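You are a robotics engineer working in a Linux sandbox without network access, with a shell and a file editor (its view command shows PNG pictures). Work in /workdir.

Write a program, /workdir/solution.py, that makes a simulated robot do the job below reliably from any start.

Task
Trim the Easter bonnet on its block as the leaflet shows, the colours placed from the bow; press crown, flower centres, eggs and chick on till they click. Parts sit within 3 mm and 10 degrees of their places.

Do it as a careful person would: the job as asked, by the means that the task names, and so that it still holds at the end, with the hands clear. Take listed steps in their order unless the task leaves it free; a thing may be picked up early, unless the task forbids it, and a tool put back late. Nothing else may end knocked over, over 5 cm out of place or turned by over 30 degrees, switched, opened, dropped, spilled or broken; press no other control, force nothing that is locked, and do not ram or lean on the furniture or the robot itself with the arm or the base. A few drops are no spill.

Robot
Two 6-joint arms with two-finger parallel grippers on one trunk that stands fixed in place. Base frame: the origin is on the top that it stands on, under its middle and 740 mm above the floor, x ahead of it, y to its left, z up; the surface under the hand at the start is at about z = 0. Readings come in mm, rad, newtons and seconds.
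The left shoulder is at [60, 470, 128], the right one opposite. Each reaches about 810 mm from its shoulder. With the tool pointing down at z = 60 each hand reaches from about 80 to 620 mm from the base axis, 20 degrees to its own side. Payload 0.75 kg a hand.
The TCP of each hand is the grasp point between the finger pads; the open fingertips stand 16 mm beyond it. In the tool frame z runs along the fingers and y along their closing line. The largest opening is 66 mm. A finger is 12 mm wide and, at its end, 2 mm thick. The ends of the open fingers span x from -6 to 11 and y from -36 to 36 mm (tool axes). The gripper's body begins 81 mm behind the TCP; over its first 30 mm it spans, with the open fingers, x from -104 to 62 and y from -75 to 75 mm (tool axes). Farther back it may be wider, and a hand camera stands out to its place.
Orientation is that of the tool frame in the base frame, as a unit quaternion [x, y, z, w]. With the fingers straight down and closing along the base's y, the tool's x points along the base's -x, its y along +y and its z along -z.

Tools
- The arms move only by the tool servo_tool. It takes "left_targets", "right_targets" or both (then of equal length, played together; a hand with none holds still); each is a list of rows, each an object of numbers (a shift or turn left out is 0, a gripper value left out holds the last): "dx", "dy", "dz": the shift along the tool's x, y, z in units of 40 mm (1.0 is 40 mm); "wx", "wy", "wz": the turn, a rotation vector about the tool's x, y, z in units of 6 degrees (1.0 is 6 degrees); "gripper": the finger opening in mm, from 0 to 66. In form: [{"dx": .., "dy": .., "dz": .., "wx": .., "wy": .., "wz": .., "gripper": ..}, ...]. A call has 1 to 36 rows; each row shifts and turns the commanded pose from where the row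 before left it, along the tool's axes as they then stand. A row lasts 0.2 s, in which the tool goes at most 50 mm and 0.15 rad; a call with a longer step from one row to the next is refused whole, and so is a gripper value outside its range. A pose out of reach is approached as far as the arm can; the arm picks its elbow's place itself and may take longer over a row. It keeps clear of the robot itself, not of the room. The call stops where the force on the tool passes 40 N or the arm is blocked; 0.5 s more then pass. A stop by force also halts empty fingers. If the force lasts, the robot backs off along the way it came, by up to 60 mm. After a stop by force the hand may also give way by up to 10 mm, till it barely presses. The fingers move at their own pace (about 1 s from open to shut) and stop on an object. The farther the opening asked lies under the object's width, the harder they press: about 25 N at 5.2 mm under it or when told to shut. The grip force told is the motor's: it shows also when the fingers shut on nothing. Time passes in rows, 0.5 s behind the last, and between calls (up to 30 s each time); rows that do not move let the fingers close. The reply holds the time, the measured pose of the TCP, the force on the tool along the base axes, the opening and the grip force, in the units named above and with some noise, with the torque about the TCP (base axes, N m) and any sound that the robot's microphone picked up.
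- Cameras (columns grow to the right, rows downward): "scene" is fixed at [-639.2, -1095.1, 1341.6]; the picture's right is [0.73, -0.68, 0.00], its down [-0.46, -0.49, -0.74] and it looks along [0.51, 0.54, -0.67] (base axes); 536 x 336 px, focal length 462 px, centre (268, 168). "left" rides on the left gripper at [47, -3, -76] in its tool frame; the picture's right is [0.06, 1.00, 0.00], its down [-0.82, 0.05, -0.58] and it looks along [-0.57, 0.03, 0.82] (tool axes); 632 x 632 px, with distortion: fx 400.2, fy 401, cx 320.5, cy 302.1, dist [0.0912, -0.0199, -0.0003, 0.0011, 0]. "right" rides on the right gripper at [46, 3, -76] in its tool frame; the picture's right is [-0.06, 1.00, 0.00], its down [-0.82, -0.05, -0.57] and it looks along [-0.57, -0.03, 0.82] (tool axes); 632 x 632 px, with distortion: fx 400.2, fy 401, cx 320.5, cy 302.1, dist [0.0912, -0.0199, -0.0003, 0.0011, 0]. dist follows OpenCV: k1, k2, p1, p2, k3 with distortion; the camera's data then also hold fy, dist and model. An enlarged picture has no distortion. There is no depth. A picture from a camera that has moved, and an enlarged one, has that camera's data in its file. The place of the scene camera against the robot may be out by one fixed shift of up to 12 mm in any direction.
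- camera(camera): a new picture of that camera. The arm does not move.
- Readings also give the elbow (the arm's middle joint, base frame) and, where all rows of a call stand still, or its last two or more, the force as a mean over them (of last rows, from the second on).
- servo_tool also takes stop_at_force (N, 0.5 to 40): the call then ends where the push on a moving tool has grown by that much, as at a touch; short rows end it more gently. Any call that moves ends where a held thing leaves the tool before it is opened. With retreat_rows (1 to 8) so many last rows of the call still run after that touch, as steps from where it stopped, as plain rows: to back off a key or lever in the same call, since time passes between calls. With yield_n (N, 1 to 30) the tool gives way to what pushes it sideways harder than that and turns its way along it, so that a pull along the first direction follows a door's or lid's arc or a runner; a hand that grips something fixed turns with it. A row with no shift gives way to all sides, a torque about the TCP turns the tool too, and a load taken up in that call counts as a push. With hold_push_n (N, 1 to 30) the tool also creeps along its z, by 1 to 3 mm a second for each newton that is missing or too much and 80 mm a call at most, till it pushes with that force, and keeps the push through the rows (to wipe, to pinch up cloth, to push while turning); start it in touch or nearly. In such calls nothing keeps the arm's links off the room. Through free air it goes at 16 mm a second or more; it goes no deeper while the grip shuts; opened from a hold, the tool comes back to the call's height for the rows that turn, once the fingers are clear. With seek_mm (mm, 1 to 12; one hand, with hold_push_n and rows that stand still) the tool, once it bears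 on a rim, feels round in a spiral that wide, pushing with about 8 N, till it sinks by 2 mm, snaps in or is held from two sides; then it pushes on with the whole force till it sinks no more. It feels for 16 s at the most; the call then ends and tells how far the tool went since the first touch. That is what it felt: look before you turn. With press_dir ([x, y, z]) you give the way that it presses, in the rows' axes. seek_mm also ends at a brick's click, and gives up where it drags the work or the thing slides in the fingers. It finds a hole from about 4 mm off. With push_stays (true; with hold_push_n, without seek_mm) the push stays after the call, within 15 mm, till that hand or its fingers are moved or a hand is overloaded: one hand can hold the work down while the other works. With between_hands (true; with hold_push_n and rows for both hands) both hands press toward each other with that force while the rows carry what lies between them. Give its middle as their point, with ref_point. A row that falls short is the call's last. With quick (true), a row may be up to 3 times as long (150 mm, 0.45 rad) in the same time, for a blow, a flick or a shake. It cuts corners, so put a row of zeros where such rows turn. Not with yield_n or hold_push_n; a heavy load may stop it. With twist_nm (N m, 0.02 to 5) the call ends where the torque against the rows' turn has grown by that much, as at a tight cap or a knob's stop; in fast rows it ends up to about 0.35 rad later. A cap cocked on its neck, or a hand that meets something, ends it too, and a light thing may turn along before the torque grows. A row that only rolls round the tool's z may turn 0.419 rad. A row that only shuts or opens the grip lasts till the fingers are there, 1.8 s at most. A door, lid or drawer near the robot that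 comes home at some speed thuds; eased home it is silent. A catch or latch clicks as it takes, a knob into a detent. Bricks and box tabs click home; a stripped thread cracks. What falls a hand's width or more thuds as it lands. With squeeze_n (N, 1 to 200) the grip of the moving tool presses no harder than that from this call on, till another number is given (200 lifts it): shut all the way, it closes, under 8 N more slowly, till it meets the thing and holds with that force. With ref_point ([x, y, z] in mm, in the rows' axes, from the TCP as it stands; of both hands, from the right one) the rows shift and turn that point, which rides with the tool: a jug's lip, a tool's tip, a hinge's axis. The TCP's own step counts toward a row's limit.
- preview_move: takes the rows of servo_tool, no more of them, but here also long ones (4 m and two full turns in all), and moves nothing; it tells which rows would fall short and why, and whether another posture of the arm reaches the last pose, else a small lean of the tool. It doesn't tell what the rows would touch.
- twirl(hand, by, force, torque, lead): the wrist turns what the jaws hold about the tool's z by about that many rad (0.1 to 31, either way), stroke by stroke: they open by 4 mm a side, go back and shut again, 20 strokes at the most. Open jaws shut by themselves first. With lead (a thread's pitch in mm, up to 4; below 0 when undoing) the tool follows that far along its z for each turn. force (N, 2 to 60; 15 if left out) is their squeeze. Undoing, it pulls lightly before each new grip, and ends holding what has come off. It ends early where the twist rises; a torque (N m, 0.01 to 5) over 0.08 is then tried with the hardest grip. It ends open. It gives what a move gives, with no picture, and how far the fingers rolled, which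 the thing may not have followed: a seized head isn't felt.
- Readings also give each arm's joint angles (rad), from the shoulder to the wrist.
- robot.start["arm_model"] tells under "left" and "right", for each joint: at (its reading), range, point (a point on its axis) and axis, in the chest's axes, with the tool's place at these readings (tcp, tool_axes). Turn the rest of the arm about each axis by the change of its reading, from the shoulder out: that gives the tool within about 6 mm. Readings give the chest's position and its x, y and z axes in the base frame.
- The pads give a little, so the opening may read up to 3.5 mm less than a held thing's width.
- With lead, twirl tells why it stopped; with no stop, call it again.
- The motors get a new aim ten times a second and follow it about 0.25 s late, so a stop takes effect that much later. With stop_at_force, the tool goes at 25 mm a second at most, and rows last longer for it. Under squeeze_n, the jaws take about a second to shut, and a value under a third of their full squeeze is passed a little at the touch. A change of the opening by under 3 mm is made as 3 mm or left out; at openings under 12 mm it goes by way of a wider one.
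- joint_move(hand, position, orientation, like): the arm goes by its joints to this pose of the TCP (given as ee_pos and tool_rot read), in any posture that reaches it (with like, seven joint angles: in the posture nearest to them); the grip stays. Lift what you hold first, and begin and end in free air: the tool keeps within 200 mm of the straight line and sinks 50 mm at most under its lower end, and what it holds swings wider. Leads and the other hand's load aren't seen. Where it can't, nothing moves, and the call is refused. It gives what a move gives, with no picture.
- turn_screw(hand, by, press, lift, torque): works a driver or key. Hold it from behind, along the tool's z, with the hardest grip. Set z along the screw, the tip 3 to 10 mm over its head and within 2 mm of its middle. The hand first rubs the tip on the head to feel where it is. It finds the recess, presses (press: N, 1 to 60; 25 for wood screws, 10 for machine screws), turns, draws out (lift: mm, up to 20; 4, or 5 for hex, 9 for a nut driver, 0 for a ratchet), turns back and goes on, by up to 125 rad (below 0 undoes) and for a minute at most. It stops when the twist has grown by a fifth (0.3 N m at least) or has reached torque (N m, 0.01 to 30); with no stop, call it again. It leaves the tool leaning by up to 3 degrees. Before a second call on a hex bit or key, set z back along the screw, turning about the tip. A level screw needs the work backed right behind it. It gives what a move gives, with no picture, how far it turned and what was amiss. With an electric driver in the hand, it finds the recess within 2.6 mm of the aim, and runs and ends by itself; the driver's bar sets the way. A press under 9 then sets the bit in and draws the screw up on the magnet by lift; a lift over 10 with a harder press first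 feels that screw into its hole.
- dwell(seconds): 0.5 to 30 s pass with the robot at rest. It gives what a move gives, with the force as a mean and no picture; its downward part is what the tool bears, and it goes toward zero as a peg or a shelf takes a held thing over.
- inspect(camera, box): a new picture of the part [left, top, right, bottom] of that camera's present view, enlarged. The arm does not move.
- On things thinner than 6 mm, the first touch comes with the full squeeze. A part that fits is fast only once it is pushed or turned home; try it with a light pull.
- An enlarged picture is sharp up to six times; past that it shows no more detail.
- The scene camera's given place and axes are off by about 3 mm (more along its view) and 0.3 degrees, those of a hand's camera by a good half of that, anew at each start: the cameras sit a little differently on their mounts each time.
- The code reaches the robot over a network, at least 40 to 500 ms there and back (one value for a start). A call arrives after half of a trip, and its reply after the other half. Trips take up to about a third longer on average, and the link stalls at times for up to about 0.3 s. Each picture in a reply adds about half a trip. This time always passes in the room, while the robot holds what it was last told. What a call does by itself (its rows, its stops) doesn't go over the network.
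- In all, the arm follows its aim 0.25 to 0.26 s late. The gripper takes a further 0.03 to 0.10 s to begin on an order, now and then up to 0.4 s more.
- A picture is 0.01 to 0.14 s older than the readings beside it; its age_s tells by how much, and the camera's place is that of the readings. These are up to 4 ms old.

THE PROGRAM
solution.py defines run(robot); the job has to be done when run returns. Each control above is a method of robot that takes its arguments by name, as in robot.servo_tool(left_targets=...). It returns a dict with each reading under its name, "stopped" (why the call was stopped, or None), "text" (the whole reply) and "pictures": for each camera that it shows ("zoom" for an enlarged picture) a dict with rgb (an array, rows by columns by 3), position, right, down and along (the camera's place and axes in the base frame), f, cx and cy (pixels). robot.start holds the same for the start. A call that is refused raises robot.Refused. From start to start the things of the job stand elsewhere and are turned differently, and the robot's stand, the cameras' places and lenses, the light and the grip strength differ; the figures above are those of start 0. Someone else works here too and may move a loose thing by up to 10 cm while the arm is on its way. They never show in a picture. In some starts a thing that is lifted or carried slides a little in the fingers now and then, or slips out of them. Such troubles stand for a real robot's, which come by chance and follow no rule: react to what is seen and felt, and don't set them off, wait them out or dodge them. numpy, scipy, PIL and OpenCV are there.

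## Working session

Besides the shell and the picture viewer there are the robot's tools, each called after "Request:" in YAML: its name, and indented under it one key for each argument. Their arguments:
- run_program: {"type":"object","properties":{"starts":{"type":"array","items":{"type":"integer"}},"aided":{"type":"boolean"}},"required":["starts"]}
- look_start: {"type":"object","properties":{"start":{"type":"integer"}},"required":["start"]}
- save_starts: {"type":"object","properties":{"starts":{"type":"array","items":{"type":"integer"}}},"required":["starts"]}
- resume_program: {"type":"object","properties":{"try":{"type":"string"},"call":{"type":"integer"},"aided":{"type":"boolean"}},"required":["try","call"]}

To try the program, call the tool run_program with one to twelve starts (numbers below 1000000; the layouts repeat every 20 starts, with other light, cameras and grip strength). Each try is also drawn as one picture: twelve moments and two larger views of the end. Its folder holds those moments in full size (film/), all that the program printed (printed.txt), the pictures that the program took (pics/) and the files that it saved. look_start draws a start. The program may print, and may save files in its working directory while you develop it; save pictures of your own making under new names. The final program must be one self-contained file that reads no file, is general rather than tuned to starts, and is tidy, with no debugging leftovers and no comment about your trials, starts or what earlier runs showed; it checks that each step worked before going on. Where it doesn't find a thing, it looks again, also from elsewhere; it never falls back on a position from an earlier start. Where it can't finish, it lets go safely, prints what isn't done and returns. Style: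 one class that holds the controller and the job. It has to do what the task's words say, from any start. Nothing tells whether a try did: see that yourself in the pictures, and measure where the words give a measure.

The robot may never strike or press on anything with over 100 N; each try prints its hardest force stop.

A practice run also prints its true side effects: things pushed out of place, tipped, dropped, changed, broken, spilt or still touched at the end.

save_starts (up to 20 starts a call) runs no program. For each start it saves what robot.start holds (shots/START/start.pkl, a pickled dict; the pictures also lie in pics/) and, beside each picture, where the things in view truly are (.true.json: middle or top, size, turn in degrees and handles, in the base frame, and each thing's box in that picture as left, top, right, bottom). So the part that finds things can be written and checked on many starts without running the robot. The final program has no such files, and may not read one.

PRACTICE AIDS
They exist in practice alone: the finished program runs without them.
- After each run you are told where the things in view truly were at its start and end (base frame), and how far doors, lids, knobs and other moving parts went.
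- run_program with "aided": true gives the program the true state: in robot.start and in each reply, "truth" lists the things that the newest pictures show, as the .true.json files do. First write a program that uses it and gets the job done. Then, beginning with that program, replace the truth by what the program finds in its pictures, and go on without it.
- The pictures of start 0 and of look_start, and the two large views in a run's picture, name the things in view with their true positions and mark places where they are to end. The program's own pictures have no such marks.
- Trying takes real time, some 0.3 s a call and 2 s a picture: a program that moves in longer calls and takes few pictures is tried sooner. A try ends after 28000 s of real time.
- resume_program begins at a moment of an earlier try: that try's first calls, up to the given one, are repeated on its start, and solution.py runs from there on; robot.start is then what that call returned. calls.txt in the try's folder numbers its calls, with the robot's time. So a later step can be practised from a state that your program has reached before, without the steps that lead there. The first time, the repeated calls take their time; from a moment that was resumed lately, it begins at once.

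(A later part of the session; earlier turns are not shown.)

```bash
cd /workdir; ls; wc -l src/*; cat src/60_plan.py src/65_handle.py
```

```text
__pycache__
dev.py
devjob.py
exp
lg.sh
mk.sh
mont.py
old
pics
rs.sh
runs
shots
solution.py
src
start0
tmp
   125 src/10_kin.py
   103 src/20_shapes.py
   260 src/30_vision.py
   343 src/35_detect.py
   143 src/40_space.py
    98 src/45_grips.py
   334 src/50_job.py
   243 src/55_look.py
   122 src/60_plan.py
   301 src/65_handle.py
  2072 total
    # ------------------------------------------------------------ planning

    def effort(self, hand, tools, openings, room):
        """What it costs the hand to work at these poses: near its limits, leaning, close to things or where it has failed."""
        cost, able = np.full(len(tools), np.inf), np.flatnonzero(lean_of(tools) < MAX_LEAN)
        openings = np.broadcast_to(openings, len(tools))[able]
        spare = np.minimum(*(self.leeway(self.solve(shifted(tools[able], UP * lift), hand), hand) for lift in (0, HOVER + 10)))
        for opening in np.unique(openings[spare > 0.04]):
            mine = (spare > 0.04) & (openings == opening)
            chosen = tools[able[mine]]
            free = leeway_in(room, chosen, hand_balls(opening))
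            cost[able[mine]] = 0.4 / spare[mine] + 3 * lean_of(chosen) ** 2 + np.where(free > -4.5, 5 * np.exp(-free / 2), np.inf)
        for tool in (tool for which, tool in self.failed if which == hand):
            cost += 5 * np.exp(-(norm(tools[:, :3, 3] - tool[:3, 3]) / 20) ** 2 - (angle_between(tools, tool) / 0.4) ** 2)
        return cost

    def room_for(self, thing, hollow=False):
        """All that is in the way of taking the part: not what lies in it, nor the flowers that it lies in."""
        return self.room(thing, *(other for other in self.things if rides(thing, other) or rides(other, thing)), hollow=hollow)

    def takings(self, thing, frame):
        """For each hand, the grips on the part in that pose, its width in them and their cost; of a held part, its hold."""
        if thing is self.held and frame is thing.frame:
            return {self.hand: ((frame @ inv(thing.hold))[None], np.array([thing.width]), np.zeros(1))}
        tools, widths = grips(thing.kind, frame)
        room, options = self.room_for(thing), {}
        lifts = np.array([0, 3, 6] if frame is thing.frame and tilt(frame) > 0.5 else [0])
        end_on = (np.abs((tools[:, :3, 2] - 0.47 * tools[:, :3, 0]) @ frame[:3, 2]) > 0.95) * (tilt(frame) > 1)
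        for hand in HANDS:
            costs = np.array([self.effort(hand, shifted(tools, UP * lift), astride(widths), room) + lift ** 2 / 3 for lift in lifts])
            cost = costs.min(0) + 2 * end_on + 0.3 * (hand != self.hand)
            options[hand] = shifted(tools, np.outer(lifts[costs.argmin(0)], UP)), widths, cost
        return options

    def best_move(self, thing, frame, goals, onward, room, seating=False):
        """The cheapest way to take the part from that pose and put it at one of the goals, each with its onward cost."""
        best = SimpleNamespace(cost=np.inf)
        for hand, (tools, widths, taking) in self.takings(thing, frame).items():
            able = np.flatnonzero(taking < best.cost)
            puts = goals[:, None] @ inv(frame) @ tools[able]
            cost = self.effort(hand, puts.reshape(-1, 4, 4), np.tile(astride(widths[able], 5), len(goals)), room)
            cost = cost.reshape(puts.shape[:2]) + taking[able] + np.reshape(onward, (-1, 1))
            cost += 0.1 * np.arccos(np.clip(np.sum(puts[..., :3, 1] * tools[able, :3, 1], -1), -1, 1))
            if seating:
                cost += np.where(lean_of(puts) < SEAT_LEAN + 0.1 * bool(self.held), 10 * lean_of(puts) ** 2, np.inf)
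            if cost.size and cost.min() < best.cost:
                goal, k = np.unravel_index(cost.argmin(), cost.shape)
                best = SimpleNamespace(cost=cost.min(), hand=hand, tool=tools[able[k]], width=widths[able[k]], goal=goals[goal],
                                       seating=seating)
        return best

    def free_spots(self, thing, count=7):
        """Open places on the table, away from the bonnet but near to it and to the part."""
        spots = np.array([[x, y, 0.] for x in range(110, 480, 15) for y in range(-330, 560, 15)])
        room, block = self.room(thing), self.the("block").frame[:3, 3]
        free = np.minimum(clearance(room, spots[:, None]), norm(spots - block) - 105)
        score = np.minimum(free, 75) - 0.07 * (norm(spots - block) + norm(spots - thing.frame[:3, 3]))
        chosen = []
        for k in np.argsort(-score):
            if free[k] >= min(SHAPES[thing.kind].radius + 12, free.max()) and all(norm(spots[k] - spot) > 90 for spot in chosen):
                chosen.append(spots[k])
        return np.array(chosen[:count])

    def stack(self, step):
        """The cups that are on this step's pin."""
        return [thing for thing in self.things if thing.step and thing.step[1] == step[1] and thing.kind in (*CUPS, "nest")]

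    def seat(self, step, like=None):
        """Where the step's part belongs; of the poses that are right, the one most like the given one."""
        brim = self.the("brim")
        frame = seat_of(step, brim.frame if brim.step else pose(self.the("block").frame[:3, 3] + UP * BLOCK_TOP))
        return frame if like is None else most_like(variants(step[0][0], frame), like)

    def plan(self, thing, step):
        """The part's next move: to its seat if it is due, else upright onto the table, else to lie better than it does."""
        kind, due = thing.kind, thing.sort == step[0]
        step = next(own for own in [step, *STEPS] if own[0] == thing.sort)
        seats, room, seat_room = variants(kind, self.seat(step)), self.room(thing), self.room(thing, *self.stack(step))
        moves = [self.best_move(thing, thing.frame, seats, 0, seat_room, True)] if due else []
        if moves and moves[0].cost < (np.inf if kind == "brim" else 12):
            return moves[0]
        spots, yaws = self.free_spots(thing), np.arange(24) * np.pi / 12
        onward = [6 + min(self.best_move(thing, standing(spot, 0), seats, 0, seat_room, True).cost, 25) for spot in spots]
        uprights = np.array([standing(spot, yaws) for spot in spots])
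        moves.append(self.best_move(thing, thing.frame, uprights.reshape(-1, 4, 4), np.repeat(onward, len(yaws)), room))
        if min(move.cost for move in moves) > 30 and tilt(thing.frame) > 0.5:
            for k in np.argsort(onward)[:3]:
                if kind in ROLLING:
                    goals = tipped(kind, thing.frame, LYING[kind], spots[k], yaws[::2])
                    later = [6 + self.best_move(thing, goal, uprights[k], onward[k], room).cost for goal in goals]
                else:
                    tips = np.linspace(0.4, tilt(thing.frame), 6)
                    tips = np.array([80, 90, 100, 112]) * DEG if upturned(kind, thing.frame) else tips
                    goals = tipped(kind, thing.frame, tips, spots[k], yaws[::2, None]).reshape(-1, 4, 4)
                    later = onward[k] + 10 + 12 * tilt(goals) + 60 * np.maximum(tilt(goals) - np.pi / 2, 0) * (kind in CUPS)
                moves.append(self.best_move(thing, thing.frame, goals, later, room))
        self.note("plan", np.array([move.cost for move in moves]))
        return min(moves, key=lambda move: move.cost)

    def plan_nudge(self, thing):
        """The hand, and the two ends of a stroke of its shut fingers that pushes the part toward open ground."""
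        form, place = SHAPES[thing.kind], middle(thing.kind, thing.frame)
        size, floor = max(form.radius, form.height / 2), max(levels(thing.kind, thing.frame).min(), 0)
        full, solid, hollow = self.room(), self.room_for(thing), self.room_for(thing, True)
        rots = downward(np.arange(12)[:, None] * np.pi / 6, np.array([0, 25, 45]) * DEG).reshape(-1, 3, 3)
        options = []
        for way, (back, ahead) in product(circle(1, 0, 24), ((size + 7, 30), (size + 7, 60), (60, 60))):
            track = place + np.outer(np.linspace(10, ahead, 5), way)
            tight = max(0, min(form.radius, form.height / 2) - 3 - clearance(hollow, track))
            gain = min(clearance(solid, track[-1:]) - size, 25) - 5 * tight
            tips = np.r_[place[:2], floor + 6] + np.outer(np.linspace(-back, ahead - size, 6), way)
            tools = pose(tips[:, None] - rots @ FINGERTIP, rots)
            for hand in HANDS:
                costs = self.effort(hand, tools[1:].reshape(-1, 4, 4), 0, hollow).reshape(5, -1).max(0)
                costs += self.effort(hand, tools[0], 0, full)
                options.append((costs.min() - gain, hand, *tools[[0, -1], costs.argmin()]))
        cost, *stroke = min(options, key=lambda option: option[0])
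        self.note("nudge", cost, place, stroke[0], gap(stroke[2], stroke[1])[:3], lean_of(stroke[1]) / DEG)
        if cost == np.inf:
            raise RuntimeError(f"the {thing.sort[1]} {thing.kind} can't be reached")
        return stroke

    # ------------------------------------------------------------ handling

    def pick(self, thing, move):
        """Look at the part from close by, take it and lift it. False if it wasn't as expected."""
        def grip_on_it():
            return most_like(grips(thing.kind, thing.frame)[0], move.tool)

        self.use(move.hand)
        tool, lift = move.tool, UP * (move.tool[2, 3] - grip_on_it()[2, 3])
        above = UP * (np.max(posts_of(thing)[:1 if thing.kind == "crown" else None, 3]) + 6 - carry(tool, FINGERTIP[None])[0, 2])
        self.travel(self.near(shifted(tool, UP * (110 if thing.kind == "brim" else HOVER))), astride(move.width))
        for stage in range(4):
            if not self.refit(thing):
                return False
            aimed, tool = tool, shifted(grip_on_it(), lift)
            if norm(gap(tool, move.tool)[:3]) > 12:
                return False
            if stage and norm(gap(tool, aimed)[:2]) < 1:
                break
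            self.settle(shifted(tool, above), tolerance=0.7)
        left = self.alight(tool, 2.5 * upturned(thing.kind, thing.frame))
        if left > 3 + (len(self.failed) > 1) or not self.refit(thing):
            self.note("not down", left)
            return False
        self.grip(SOFT.get(thing.kind, 0) * move.width)
        self.note("gripped", thing.kind, left, self.opening[self.hand], self.reply[self.hand + "_finger_force"], gap(self.tool(), tool)[:3])
        if not (0.6 if thing.kind in SOFT else 0.85) * move.width - 2 < self.opening[self.hand] < move.width + 4:
            self.set_fingers(astride(move.width), 2)
            return False
        self.held, thing.hold, thing.hold_quality, thing.width = thing, inv(self.tool()) @ thing.frame, 0.7, move.width
        thing.hold[1, 3] -= middle(thing.kind, thing.hold)[1]
        self.rise(30)
        self.check_hold(self.look())
        return True

    def nudge(self, thing):
        """Push a part that can't be gripped where it lies."""
        hand, start, end = self.plan_nudge(thing)
        self.failed.append((hand, start))
        self.use(hand)
        self.travel(self.near(shifted(start, UP * HOVER)))
        self.grip()
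        self.settle(shifted(start, UP * 25), tolerance=1.5)
        thing.known = ROUGH
        if self.lower(start) < 5:
            thing.frame = shifted(thing.frame, 0.5 * gap(end, start)[:3])
            self.glide(end, 4, may_stop=True)
            self.glide(start, 8)
        self.rise(HOVER)

    def spread(self, opening):
        """Open the fingers that far. False if something holds them back."""
        self.set_fingers(opening, 2)
        return self.opening[self.hand] > min(opening, WIDEST) - 2

    def let_go(self, height=HOVER, nested=False):
        """Open the fingers a little and draw them off upward; where they jam in the flower around, let go from higher up."""
        self.relax()
        thing, self.held, start = self.held, None, self.tool()
        thing.frame, thing.known = start @ thing.hold, ROUGH
        opening = max(self.opening[self.hand] + 4.5, thing.width + 3.5)
        for lift in (3, 6, 9, 0):
            if self.spread(opening) and nested:
                self.rise(12, 4)
                nested = not self.spread(opening + 8)
            if not nested or not lift:
                break
            self.note("JAMMED", self.opening[self.hand], opening)
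            self.glide(start, 4)
            self.grip()
            self.glide(shifted(start, UP * lift))
        self.rise(start[2, 3] + height - self.tool()[2, 3], 7)

    def put(self, goal):
        """Set the held part down on the table."""
        thing = self.held
        self.travel(self.near(shifted(goal, UP * 25) @ inv(thing.hold)))
        if thing.known == SURE:
            self.check_hold(self.look())
        tool = goal @ inv(thing.hold)
        if lean_of(tool) > MAX_LEAN + 0.1:
            return
        self.settle(shifted(tool, UP * 8), tolerance=5)
        left = self.lower(tool, 1.)
        self.note("put", left, gap(self.tool() @ thing.hold, goal) * [1, 1, 1, 57, 57, 57])
        steady = thing.known == SURE and left < 3 and tilt(goal) < 0.01 and thing.kind != "chick"
        self.let_go(35)
        if steady:
            thing.frame, thing.known = standing([*thing.frame[:2, 3], 0], heading(thing.frame[:3, 0])), SURE

    def set_down(self):
        """Lay the held part on the table, however it sits in the fingers."""
        thing, spots = self.held, self.free_spots(self.held)
        tools = pose(spots + UP * 60, downward(heading(spots - SHOULDER[self.hand])))
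        tool = tools[np.argmin(self.effort(self.hand, tools, WIDEST, self.room()))]
        fall = min(levels(thing.kind, tool @ thing.hold).min(), carry(tool, FINGERTIP[None])[0, 2] - 3)
        self.put(shifted(tool @ thing.hold, -UP * fall))

    def sighting(self, tool, point):
        """The tool's pose, shifted sideways so that its camera sees the point past what it holds."""
        camera, ray = (tool @ self.mounts[self.hand])[:3, 3], tool[:3, 2] - 0.1 * tool[:3, 0]
        return shifted(tool, point - camera - ray * (point[2] - camera[2]) / ray[2])

    def slip_on(self, step, goal):
        """Bring the held part over its pin or post and lower it to its seat. False if it doesn't get there."""
        thing, (height, tip, _) = self.held, SEATS[self.held.kind]
        on_brim, clear, views = thing.kind != "brim", tip - height, []
        misses = sum(norm((tool @ thing.hold - goal)[:3, 3]) < 8 for _, tool in self.failed)
        aside = spin(2, 2.4 * misses)[:, 0] * np.clip(misses - 1, 0, 1.5)

        def seat(lift):
            return shifted(self.seat(step, goal), UP * lift + aside * (lift > 0))

        def over(lift):
            return seat(lift) @ inv(thing.hold)

        for stage in range(2):
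            if stage:
                self.travel(self.near(over(clear + 20)))
                self.glide(over(clear + 10))
            else:
                outlooks = np.array([self.near(self.sighting(over(clear + lift), seat(clear)[:3, 3]) if on_brim else over(clear + lift))
                                     for lift in range(23, 100, 8)])
                self.travel(outlooks[np.argmax(np.minimum(self.headroom(outlooks), 12))])
            views.append(self.look())
            self.check_hold(views[-1])
            if on_brim and not self.check_bonnet(views) and stage:
                self.the("block").known = ROUGH
                return False
            if lean_of(over(0)) > SEAT_LEAN + 0.15:
                return False
        self.check_below(views[0], step)
        self.settle(over(clear + 5), thing.hold[:3, 3])
        self.lower(over(clear - 8))
        self.check_hold(self.look())
        off = gap(self.tool() @ thing.hold, seat(clear - 8))
        self.note("entered", off * [1, 1, 1, 57, 57, 57], self.reply[self.hand + "_force"])
        if off[2] < 4 and norm(off[3:5]) < 0.15:
            left = self.lower(over(0), 1.5) if thing.kind != "chick" else 0
            self.note("lowered", left, gap(self.tool(), over(0)) * [1, 1, 1, 57, 57, 57], self.reply[self.hand + "_force"])
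            if left < 3.5 or self.clicked:
                return True
        self.rise(over(clear + 15)[2, 3] - self.tool()[2, 3], 5)
        if not on_brim:
            self.the("block").known = ROUGH
        return False

    def press(self, sideways):
        """Push down, harder and harder, till there is a click; give up if the hand slides off sideways by that much."""
        start = self.tool()
        for _ in range(12):
            moved = gap(self.tool(), start)
            if self.clicked or self.reply[self.hand + "_force"][2] > 32 or moved[2] < -10 or norm(moved[:2]) > sideways:
                break
            if not self.sink(3, may_stop=True):
                break
            self.note("press", gap(self.tool(), start)[:3], self.reply[self.hand + "_force"])

    def tap(self, thing, step):
        """Press the part on its pin home with the fingertips. True if it clicked."""
        point, opening = CLICKING[thing.kind]
        rots = downward(np.arange(24)[:, None] * np.pi / 12, LEANS[[0, 1, 3]]).reshape(-1, 3, 3)

        def tools():
            return pose(carry(thing.frame, point[None]) - rots @ FINGERTIP, rots)

        room = self.room(thing, *self.stack(step))
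        costs = [self.effort(hand, tools(), opening, room) + 10 * lean_of(tools()) ** 2 + (hand != self.hand) for hand in HANDS]
        side, k = np.unravel_index(np.argmin(costs), np.shape(costs))
        self.failed.append((HANDS[side], tools()[k]))
        self.use(HANDS[side])
        self.travel(self.near(shifted(tools()[k], UP * HOVER)))
        self.clicked = False
        self.refit(thing)
        self.set_fingers(opening, 2, squeeze_n=200)
        self.settle(shifted(tools()[k], UP * 5), tolerance=0.7)
        self.lower(tools()[k], 1.)
        self.press(5)
        self.relax()
        self.rise(35)
        return self.clicked

    # ------------------------------------------------------------ the steps

    def undone(self):
        return [step for step in STEPS if all(thing.step != step for thing in self.things)]

    def tick_off(self, thing, step):
        thing.frame, thing.step, thing.known, self.failed = self.seat(step, thing.frame), step, SURE, []
        if thing.kind == "brim":
            self.the("block").known = ROUGH
        self.note("DONE", step)

    def next_part(self, step):
        """The part to deal with next: a lost one, one astray by the bonnet, else the step's own or what lies in that."""
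        block = self.the("block").frame[:3, 3]
        loose = [thing for thing in self.things if not thing.step and thing.kind != "block"]
        own = [thing for thing in loose if thing.sort == step[0]]
        urgent = [thing for thing in loose if thing.known == LOST and (thing.sort == step[0] or 3 * thing.sweeps <= len(self.failed))]
        urgent += [thing for thing in loose if thing.known != LOST and thing.kind != "brim"
                   and norm((middle(thing.kind, thing.frame) - block)[:2]) < 95 + SHAPES[thing.kind].radius]
        thing = urgent[0] if urgent else own[0] if len(own) == 1 else min(own, key=lambda thing: self.plan(thing, step).cost)
        return next((other for other in loose if LOST not in (thing.known, other.known) and rides(other, thing)), thing)

    def fetch(self, step):
        """With empty hands, do what the step calls for next: look for its part, press it home, free it or pick it up."""
        thing = self.next_part(step)
        if thing.known != SURE:
            self.locate(thing)
        elif thing.sort == step[0] and self.in_place(thing, step):
            if thing.kind in CLICKING and not any(self.tap(thing, step) for _ in range(3)):
                print(f"The {thing.sort[1]} {thing.kind} was pressed hard, but no click was heard.")
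            self.tick_off(thing, step)
        else:
            move, place = self.plan(thing, step), middle(thing.kind, thing.frame)
            misses = sum(norm(tool[:3, 3] - place) < 45 for _, tool in self.failed)
            self.note("move", step, thing.sort, move.cost, *([move.hand, move.seating, lean_of(move.tool) / DEG, tilt(move.goal) / DEG] if move.cost < np.inf else []), place, tilt(thing.frame) / DEG)
            if move.cost > 90 or misses % 5 == 4:
                return self.nudge(thing)
            self.failed.append((move.hand, move.tool))
            if self.pick(thing, move):
                self.failed.pop()
            else:
                thing.known = ROUGH
                self.rise(35)

    def deliver(self, step):
        """Seat the held part, or put it down where it can be taken better."""
        thing, self.clicked = self.held, False
        move = self.plan(thing, step) if thing.known == SURE == self.the("block").known else None
        if move is None or move.cost == np.inf:
            self.set_down()
        elif not move.seating:
            self.put(move.goal)
        elif not self.slip_on(step, move.goal):
            self.failed.append((self.hand, move.goal @ inv(thing.hold)))
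        else:
            if thing.kind in CLICKING and thing.kind != "chick" and not self.clicked:
                self.grip()
                self.press(3)
            self.let_go(nested=thing.kind in ("large", "small", "centre"))
            if self.clicked if thing.kind in CLICKING else thing.kind == "brim" or self.check_seat(thing, step):
                self.tick_off(thing, step)

    def advance(self):
        """Take the next action toward the first step that isn't done."""
        if self.held:
            self.deliver(self.undone()[0])
        elif self.the("block").known != SURE:
            self.review()
        else:
            self.fetch(self.undone()[0])

    def withdraw(self):
        """Put down what is held, and bring the hand up out of the way."""
        if self.held:
            self.set_down()
        self.travel(lookout(self.hand, *HOME), WIDEST)

    def recover(self):
        """After a mishap, feel whether the part is still in the fingers, and draw the hand up."""
        thing = self.held
        if thing:
            self.set_fingers(0, 8)
            if self.opening[self.hand] < 0.4 * thing.width:
                self.held, thing.frame, thing.known = None, self.tool() @ thing.hold, LOST
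                self.set_fingers(astride(thing.width, 4), 2)
        if self.leeway(self.q[self.hand]) < 0:
            self.sink(-50, 10, may_stop=True)
        elif self.tool()[2, 3] < 200:
            self.rise(30)
        if self.held and thing.known == SURE:
            self.check_hold(self.look())

    def attempt(self, action):
        """Carry out the action, after recovering from an earlier mishap. False if there is a new one."""
        try:
            if self.mishap:
                self.mishap = None
                self.recover()
            action()
        except MISHAPS + (self.robot.Refused,) as mishap:
            self.note("MISHAP", mishap, self.held and self.held.sort, self.tool()[:3, 3])
            self.mishap = str(mishap) or "an error"
        return not self.mishap

    def work(self):
        """Go through the steps till all are done or one has had all its tries; at the end the hands are empty and clear."""
        if any(self.attempt(self.survey) for _ in range(3)):
            spent = Counter()
            while (steps := self.undone()) and spent[steps[0]] < PATIENCE:
                spent[steps[0]] += 1 if self.attempt(self.advance) else 3
            any(self.attempt(self.withdraw) for _ in range(5))
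        if self.mishap:
            print("Stopped:", self.mishap)
        for (kind, colour), _ in self.undone():
            print(f"Not done: the {colour} {kind} isn't in its place.")


def run(robot):
    Milliner(robot).work()
```

```bash
cd /workdir; cat src/50_job.py
```

```text
# ---------------------------------------------------------------- the job

# The leaflet's steps: the part, and the angle of its pin counter-clockwise from the bow (None: in the middle).
STEMS, PEGS = (80, 200, 320), (20, 140, 260)
STEPS = [(("brim", "straw"), None), (("crown", "straw"), None), (("band", "lilac"), None),
         *((("leaf", "green"), angle) for angle in STEMS),
         *((("large", colour), angle) for colour, angle in zip(("pink", "lilac", "purple"), STEMS)),
         *((("small", colour), angle) for colour, angle in zip(("purple", "white", "pink"), STEMS)),
         *((("centre", "gold"), angle) for angle in STEMS),
         *((("egg", colour), angle) for colour, angle in zip(("blue", "orange", "lime"), PEGS)),
         (("nest", "brown"), None), (("chick", "gold"), None)]
# For each part: the height of its seat over the brim's underside, that of the tip it slips over, and its turn from the bow.
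SEATS = {"brim": (0, 27.5, 0), "crown": (DECK, 27.5, 0), "band": (DECK, DECK + CROWN_TOP, 0),
         "leaf": (3.3, STEM_TOP, 30), "large": (6.4, STEM_TOP, 0), "small": (9.3, STEM_TOP, 30),
         "centre": (11.7, STEM_TOP, 0), "egg": (DECK, PEG_TOP, 0),
         "nest": (38.3, DECK + CROWN_PIN_TOP, 0), "chick": (41, DECK + CROWN_PIN_TOP, 0)}
# The parts that click home: the point where fingertips can press them, and how far apart the fingers are for that.
CLICKING = {"crown": (UP * CROWN_TOP, 28), "centre": (UP * 24, 0), "egg": (UP * 33.9, 0), "chick": (HEAD + UP * 9.4, 0)}
PATIENCE = 70    # actions that one step may take
MISHAPS = (RuntimeError, ValueError, cv2.error)
BRIM_SLACK = [5, 5, 1, 0.006, 0.006, 0.1]
# Places to look from: bearing and distance from the shoulder, height, and the tool's lean, roll and sideways lean.
HOME = (10, 300, 300, 0, 0, 0)
LOOKOUTS = [(10, 300, 310, -8, 0, 0), (35, 290, 310, -8, 0, 0), (60, 300, 300, -10, 30, 10), (85, 330, 290, -5, -30, -10),
            (85, 460, 230, 0, 60, 0), (65, 480, 220, 0, -70, 20), (50, 420, 260, -5, -110, 0), (45, 380, 250, -10, 70, -25),
            (20, 350, 280, -5, 120, 0), (10, 330, 300, 0, 90, 0), (10, 400, 260, -5, 60, 0), (40, 460, 260, 25, 0, 0)]
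RUN_IN = 11.
ROW_UNITS = np.repeat([40, 6 * DEG], 3)
SAG = np.array([0, -2.65, -2.5, -12, -12, 0]) / 1000     # how far each joint's aim has to lead it for each N m of weight,
STICK = np.array([4.8, 2.5, 7.2, 1.8, 1.8, 4]) / 1000       # how far to overcome its friction,
DRAG = np.array([0, 1.3, 0, 0, 0, 0]) / 1000            # and how much that grows with the weight


def lookout(hand, bearing, distance, height, lean, roll, side):
    """Joint angles for a place to look from; the left arm's are mirrored."""
    bearing, roll, side = np.array([bearing, roll, side]) * DEG * (-1 if hand == "left" else 1)
    rot = spin(2, bearing) @ spin(0, side) @ downward(0, lean * DEG) @ spin(2, roll)
    return joints(hand, pose(SHOULDER[hand] * [1, 1, 0] + spin(2, bearing) @ [distance, 0, height], rot))


def seat_of(step, brim):
    (kind, _), angle = step
    height, _, twist = SEATS[kind]
    place = spin(2, (angle or 0) * DEG) @ [ORBIT * (angle is not None), 0, height]
    return brim @ standing(place, twist * DEG)


class Milliner:
    """Drives both arms and trims the bonnet."""

    def __init__(self, robot):
        self.robot = robot
        self.q, self.command, self.opening, self.given_mounts, self.tables = {}, {}, {}, {}, {}
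        self.errors = {hand: np.zeros(len(ERROR_SPREAD)) for hand in HANDS}
        self.things, self.failed, self.heights, self.field, self.wall = [], [], None, None, np.inf
        self.adrift = set()     # the hands whose aim isn't known exactly since a stop
        self.hand, self.held, self.clicked, self.mishap = "left", None, False, None
        self.read(robot.start)
        for hand in HANDS:
            self.given_mounts[hand] = inv(links(hand, self.q[hand])[0]) @ given_frame(robot.start["pictures"][hand])
        self.mounts = dict(self.given_mounts)

    def note(self, *words):
        pass

    def show(self, *words):
        pass

    # ------------------------------------------------------------ moving

    def listen(self, reply):
        self.clicked |= any(word in str(reply.get("heard")) for word in ("snap", "click"))

    def read(self, reply):
        self.reply = reply
        self.listen(reply)
        for hand in HANDS:
            rot = Rotation.from_quat(reply[hand + "_tool_rot"]).as_matrix()
            self.q[hand] = joints(hand, pose(reply[hand + "_ee_pos"], rot))
            self.opening[hand] = reply[hand + "_grip_width"]

    def tool(self):
        return true_tool(self.hand, self.q[self.hand], self.errors[self.hand])

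    def solve(self, tools, hand=None):
        return true_joints(hand or self.hand, tools, self.errors[hand or self.hand])

    def leeway(self, q, hand=None):
        """Below zero, these joint angles are out of reach."""
        return leeway(hand or self.hand, q, self.wall)

    def near(self, tool):
        """Joint angles for that pose, with the tool leaning outward as much as it takes to reach it."""
        axis = np.cross(tool[:3, 3] - SHOULDER[self.hand], UP)
        q = self.solve(np.array([nudged(tool, np.r_[0, 0, 0, axis / norm(axis) * lean * DEG]) for lean in range(0, 30, 3)]))
        return q[np.argmax(np.minimum(self.leeway(q), 0.04))]

    def play(self, aims, opening=None, may_stop=False, **options):
        """Send the working arm's aim through these poses, one a row. False if it was stopped, where that may be."""
        hand, ends, aims = self.hand, [self.command[self.hand], *aims], []
        for start, end in zip(ends, ends[1:]):
            step = gap(end, start)
            aims += [*between(start, end, 2 + int(max(norm(step[:3]) / 45, norm(step[3:]) / 0.14)))[1:]]
        for first in range(0, len(aims), 36):
            rows, command = [], self.command[hand]
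            for tool in aims[first:first + 36]:
                step = gap(inv(command) @ tool, pose())
                step = np.r_[step[:3].round(1), step[3:].round(3)]
                command = command @ nudged(pose(), step)
                rows.append(dict(zip(("dx", "dy", "dz", "wx", "wy", "wz"), (step / ROW_UNITS).tolist())))
            if opening is not None:
                rows[0]["gripper"] = float(np.clip(opening, 0, WIDEST))
            self.read(self.robot.servo_tool(**{hand + "_targets": rows}, **options))
            self.command[hand] = links(hand, self.q[hand])[0] if self.reply["stopped"] else command
            if self.reply["stopped"] or "out of reach" in self.reply["text"]:
                self.adrift.add(hand)
            if self.reply["stopped"] and not may_stop:
                raise RuntimeError(self.reply["stopped"])
            if self.reply["stopped"]:
                return False
        return True

    def follow(self, path, pace, opening=None, **options):
        """Move along a joint path at that many mm a row, leading the soft joints by what weight and friction take."""
        if self.leeway(path).min() < -0.1:
            raise RuntimeError("the way is out of reach")
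        walked = np.r_[0, np.cumsum(strides(self.hand, path))]
        ease = 0.3 * (walked[-1] > 2 * pace)
        count = int(np.ceil(walked[-1] / pace * (1 + ease)))
        shares = np.arange(1, count + 1) / count
        shares = shares - ease * np.sin(2 * np.pi * shares) / (2 * np.pi)
        rows = np.array([np.interp(shares * walked[-1], walked, joint) for joint in path.T]).T
        ways = np.clip(np.diff(rows, axis=0, prepend=path[:1]) * count / 0.001, -1, 1)
        rows, ways = np.vstack([rows, rows[-1], rows[-1], rows[-1]]), np.vstack([ways, ways[-1], ways[-1], np.zeros(6)])
        weight = gravity(self.hand, rows)
        return self.play(links(self.hand, rows + SAG * weight + ways * (STICK + DRAG * np.abs(weight)))[0], opening, **options)

    def glide(self, tool, pace=10., opening=None, **options):
        """Move the TCP straight to that pose."""
        return self.follow(self.solve(between(self.tool(), tool)), pace, opening, **options)

    def shift(self, steps, **options):
        """Shift the aim by these steps, one a row, without turning it; the joints then trail it steadily."""
        return self.play(shifted(self.command[self.hand], np.cumsum(steps, 0)), **options)

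    def sink(self, depth, pace=2.5, **options):
        count = int(np.ceil(abs(depth) / pace))
        return self.shift([-UP * depth / count] * count, **options)

    def lower(self, tool, beyond=0.):
        """Sink to the height of that pose or till something is in the way. How much is left to go."""
        left = self.tool()[2, 3] - tool[2, 3]
        for limit in (np.inf, 3, 3, 3):
            depth = min(left + beyond, limit)
            if depth < 0.8:
                break
            self.sink(depth)
            before, left = left, self.tool()[2, 3] - tool[2, 3]
            if before - left < 0.25 * depth:
                break
        return left

    def relax(self):
        self.glide(self.tool())

    def alight(self, tool, beyond=0.):
        """Lower the hand to that pose and let it rest; again if the joints have stuck or slipped. How much is left to go."""
        for _ in range(3):
            if self.tool()[2, 3] < tool[2, 3]:
                self.note("TOO LOW", self.tool()[2, 3] - tool[2, 3])
                self.sink(-10)
            left = self.lower(tool, beyond)
            self.relax()
            if left > 3 or -2 - beyond < self.tool()[2, 3] - tool[2, 3] < 2:
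                break
        return left

    def settle(self, tool, point=FINGERTIP, tolerance=0.5):
        """Come down to that pose from above, and again with a better aim till that point of the tool is in its place."""
        self.glide(shifted(tool, UP * RUN_IN))
        q, arm = self.q[self.hand], (tool[:3, 3] - SHOULDER[self.hand]) * [1, 1, 0]
        trail = gap(*links(self.hand, q + np.outer([1, 0], STICK * [0, 1, 1, 0, -1, 0]))[0])[:3]
        self.shift([(trail - UP * RUN_IN) / 5] * 5)
        for attempt in range(7):
            off = (carry(tool, point[None]) - carry(self.tool(), point[None]))[0]
            if norm(off * [1, 1, 0.25]) < tolerance * (1 + attempt / 10):
                break
            swing = np.cross(UP, arm)
            swing *= STICK[0] * np.clip(swing @ off / norm(arm) / 0.4, -1, 1)
            self.shift([UP * RUN_IN + 0.8 * off + swing, 0 * UP, 0 * UP, -swing, *np.outer([0.3, 0.25, 0.2, 0.15, 0.1], -UP * RUN_IN)])
        self.note("settled", attempt, off)

    def rise(self, height, pace=8.):
        self.follow(np.array([self.near(shifted(self.tool(), UP * lift)) for lift in np.linspace(0, height, 6)]), pace)

    def set_fingers(self, opening, rows=1, **options):
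        return self.play(self.command[self.hand][None].repeat(rows, 0), opening, True, **options)

    def grip(self, width=0.):
        """Shut the fingers hard, or with just the force that pinches a soft part to that width."""
        for force in (1, 1.5, 2, 2.5, 3, 4, 5) if width else [200]:
            self.set_fingers(0, 6 if width else 2, squeeze_n=force)
            if width and self.opening[self.hand] <= width:
                break

    def room(self, *ignored, hollow=False):
        """All that is in the way but these things; the space under the bonnet's brim counts as free only if hollow."""
        posts = [np.zeros((0, 5))]
        for thing in self.things:
            if thing.known != LOST and all(thing is not other for other in (*ignored, self.held)):
                posts.append(posts_of(thing))
                if hollow and thing.step and thing.kind == "brim":
                    posts[-1][0, 3:] = BLOCK_TOP + 3, BLOCK_TOP - 9
        return SimpleNamespace(field=self.field, posts=np.vstack(posts))

    def headroom(self, path, opening=0.):
        """How far the hand and what it holds stay off all things, at each of these joint angles."""
        balls = hand_balls(max(opening, self.opening[self.hand]))
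        if self.held:
            points = carry(self.held.hold, part_points(self.held.kind))
            balls = np.vstack([balls, np.c_[points, np.zeros(len(points))]])
        return leeway_in(self.room(), true_tool(self.hand, path, self.errors[self.hand]), balls)

    def route(self, goal, opening):
        """The best joint path to these joint angles that clears the room: lifted and drawn in as far as it needs to be."""
        hand = self.hand
        ends = np.array([self.q[hand], goal])
        tools, best = true_tool(hand, ends, self.errors[hand]), (np.inf, None)
        inward = (SHOULDER[hand] - tools[:, :3, 3]) * [1, 1, 0]
        for level, pull in ((level, pull) for level in (0, 60, 85, 110, 140, 180, 240) for pull in (0, 0.1, 0.25)):
            lifted = shifted(tools, np.maximum(level - tools[:, 2, 3:], 0) * UP + pull * inward)
            corners = np.vstack([ends[0], self.solve(lifted) if level or pull else ends, ends[1]])
            if np.isnan(corners).any():
                continue
            path = np.vstack([np.linspace(a, b, n, endpoint=False) for a, b, n in zip(corners, corners[1:], (8, 50, 8))] + [goal])
            free, steps = self.headroom(path, opening), strides(hand, path)
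            walked = np.r_[0, np.cumsum(steps)]
            wanted = np.minimum(14, np.minimum(free[0] + 0.3 * walked, free[-1] + 0.3 * (walked[-1] - walked)))
            cost = walked[-1] + 40 * max(0, np.max(wanted - free)) ** 2
            cost += 1e7 * max(0, min(0, self.leeway(ends).min()) - 0.01 - self.leeway(path).min())
            best = min(best, (cost, path), key=lambda pair: pair[0])
        self.note("route", round(best[0]), round(strides(hand, best[1]).sum()))
        return best[1]

    def travel(self, goal, opening=None):
        """Go to these joint angles, clear of all things."""
        if self.leeway(goal) < -0.05:
            raise RuntimeError("the place is out of reach")
        if self.hand in self.adrift:
            self.jump(self.q[self.hand] if self.leeway(self.q[self.hand]) > -0.1 else lookout(self.hand, *HOME))
        self.follow(self.route(goal, opening or 0), 20 if self.held else 26, opening)
        if norm(links(self.hand, goal)[0][:3, 3] - self.reply[self.hand + "_ee_pos"]) > 40:
            self.adrift.add(self.hand)
            raise RuntimeError("the arm didn't get there")
        q = self.q[self.hand]
        if norm(gap(self.command[self.hand], links(self.hand, q + SAG * gravity(self.hand, q))[0])[:3]) > 6:
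            self.note("DRIFT", gap(self.command[self.hand], links(self.hand, q + SAG * gravity(self.hand, q))[0])[:3])
            self.jump(goal)

    def jump(self, q):
        """Let the robot itself take the arm to these joint angles, which gives it a known aim."""
        hand = self.hand
        aim = links(hand, q + SAG * gravity(hand, q))[0]
        like = np.insert(q * ([-1, 1, 1, -1, 1, -1] if hand == "left" else 1), 2, 0)
        self.read(self.robot.joint_move(hand=hand, position=aim[:3, 3].tolist(), like=like.tolist(),
                                        orientation=Rotation.from_matrix(aim[:3, :3]).as_quat().tolist()))
        self.command[hand] = aim
        self.adrift.discard(hand)

    def use(self, hand):
        """Let this hand do the work, with the other one out of its way."""
        if hand != self.hand:
            self.travel(lookout(self.hand, *HOME))
            self.hand = hand

    # ------------------------------------------------------------ looking

    def picture(self):
        reply = self.robot.camera(camera=self.hand)
        self.listen(reply)
        return reply["pictures"][self.hand]

    def view_of(self, hand, picture):
        view = make_view(picture, self.tables[hand])
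        view.hand, view.q = hand, joints(hand, view.frame @ inv(self.given_mounts[hand]))
        return view

    def place_view(self, view):
        view.tool = true_tool(view.hand, view.q, self.errors[view.hand])
        view.frame = view.tool @ self.mounts[view.hand]
        hide(view, fingers(self.opening[view.hand], (0, 20, 40, 60, 85)), view.tool)
        return view

    def look(self):
        return self.place_view(self.view_of(self.hand, self.picture()))

    def survey(self):
        """Look the table over with both hands; from that, learn the arms' errors, the things' places and the room."""
        for self.hand in HANDS[::-1]:
            self.jump(lookout(self.hand, *HOME))
        views = []
        for self.hand in HANDS:
            pictures = []
            for place in [*LOOKOUTS, HOME]:
                self.follow(np.linspace(self.q[self.hand], lookout(self.hand, *place), 20), 26)
                pictures += [self.picture()] if place != HOME else []
            self.tables[self.hand] = table_colour(pictures)
            own = [self.view_of(self.hand, picture) for picture in pictures]
            self.mounts[self.hand] = mount_by_fingers(own, self.mounts[self.hand], WIDEST)
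            views += [self.place_view(view) for view in own]
        plain = [sort for sort in COUNT if sort[0] not in ROLLING]
        for doubt, sorts in ((1., [sort for sort in plain if sort[0] in ("block", "brim", "large", "leaf")]), (0.2, plain)):
            sightings = [found for view in views for found in spot(view, sorts, doubt)]
            sure = [found for found in sightings if found.quality > 0.6 and found.bare > 0.4 and found.shown > 0.45]
            self.errors = calibrate(sure, self.mounts, self.errors)[0]
            local = [inv(found.view.frame) @ found.frame for found in sightings]
            views = [self.place_view(view) for view in views]
            for found, frame in zip(sightings, local):
                found.frame = found.view.frame @ frame
        sightings += [found for view in views for found in spot(view, [sort for sort in COUNT if sort[0] in ROLLING])]
        self.things = gather(sightings, views)
        self.heights, self.wall = chart_room(views, [thing for thing in self.things if thing.known != LOST])
        self.field = distance_field(self.heights)

    def the(self, kind):
        return next(thing for thing in self.things if thing.kind == kind)

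    def without(self, view, things):
        """The picture with these things blotted out."""
        view = altered(view)
        for thing in things:
            hide(view, SHAPES[thing.kind], view.tool @ thing.hold if thing is self.held else thing.frame, 4)
        return view
```

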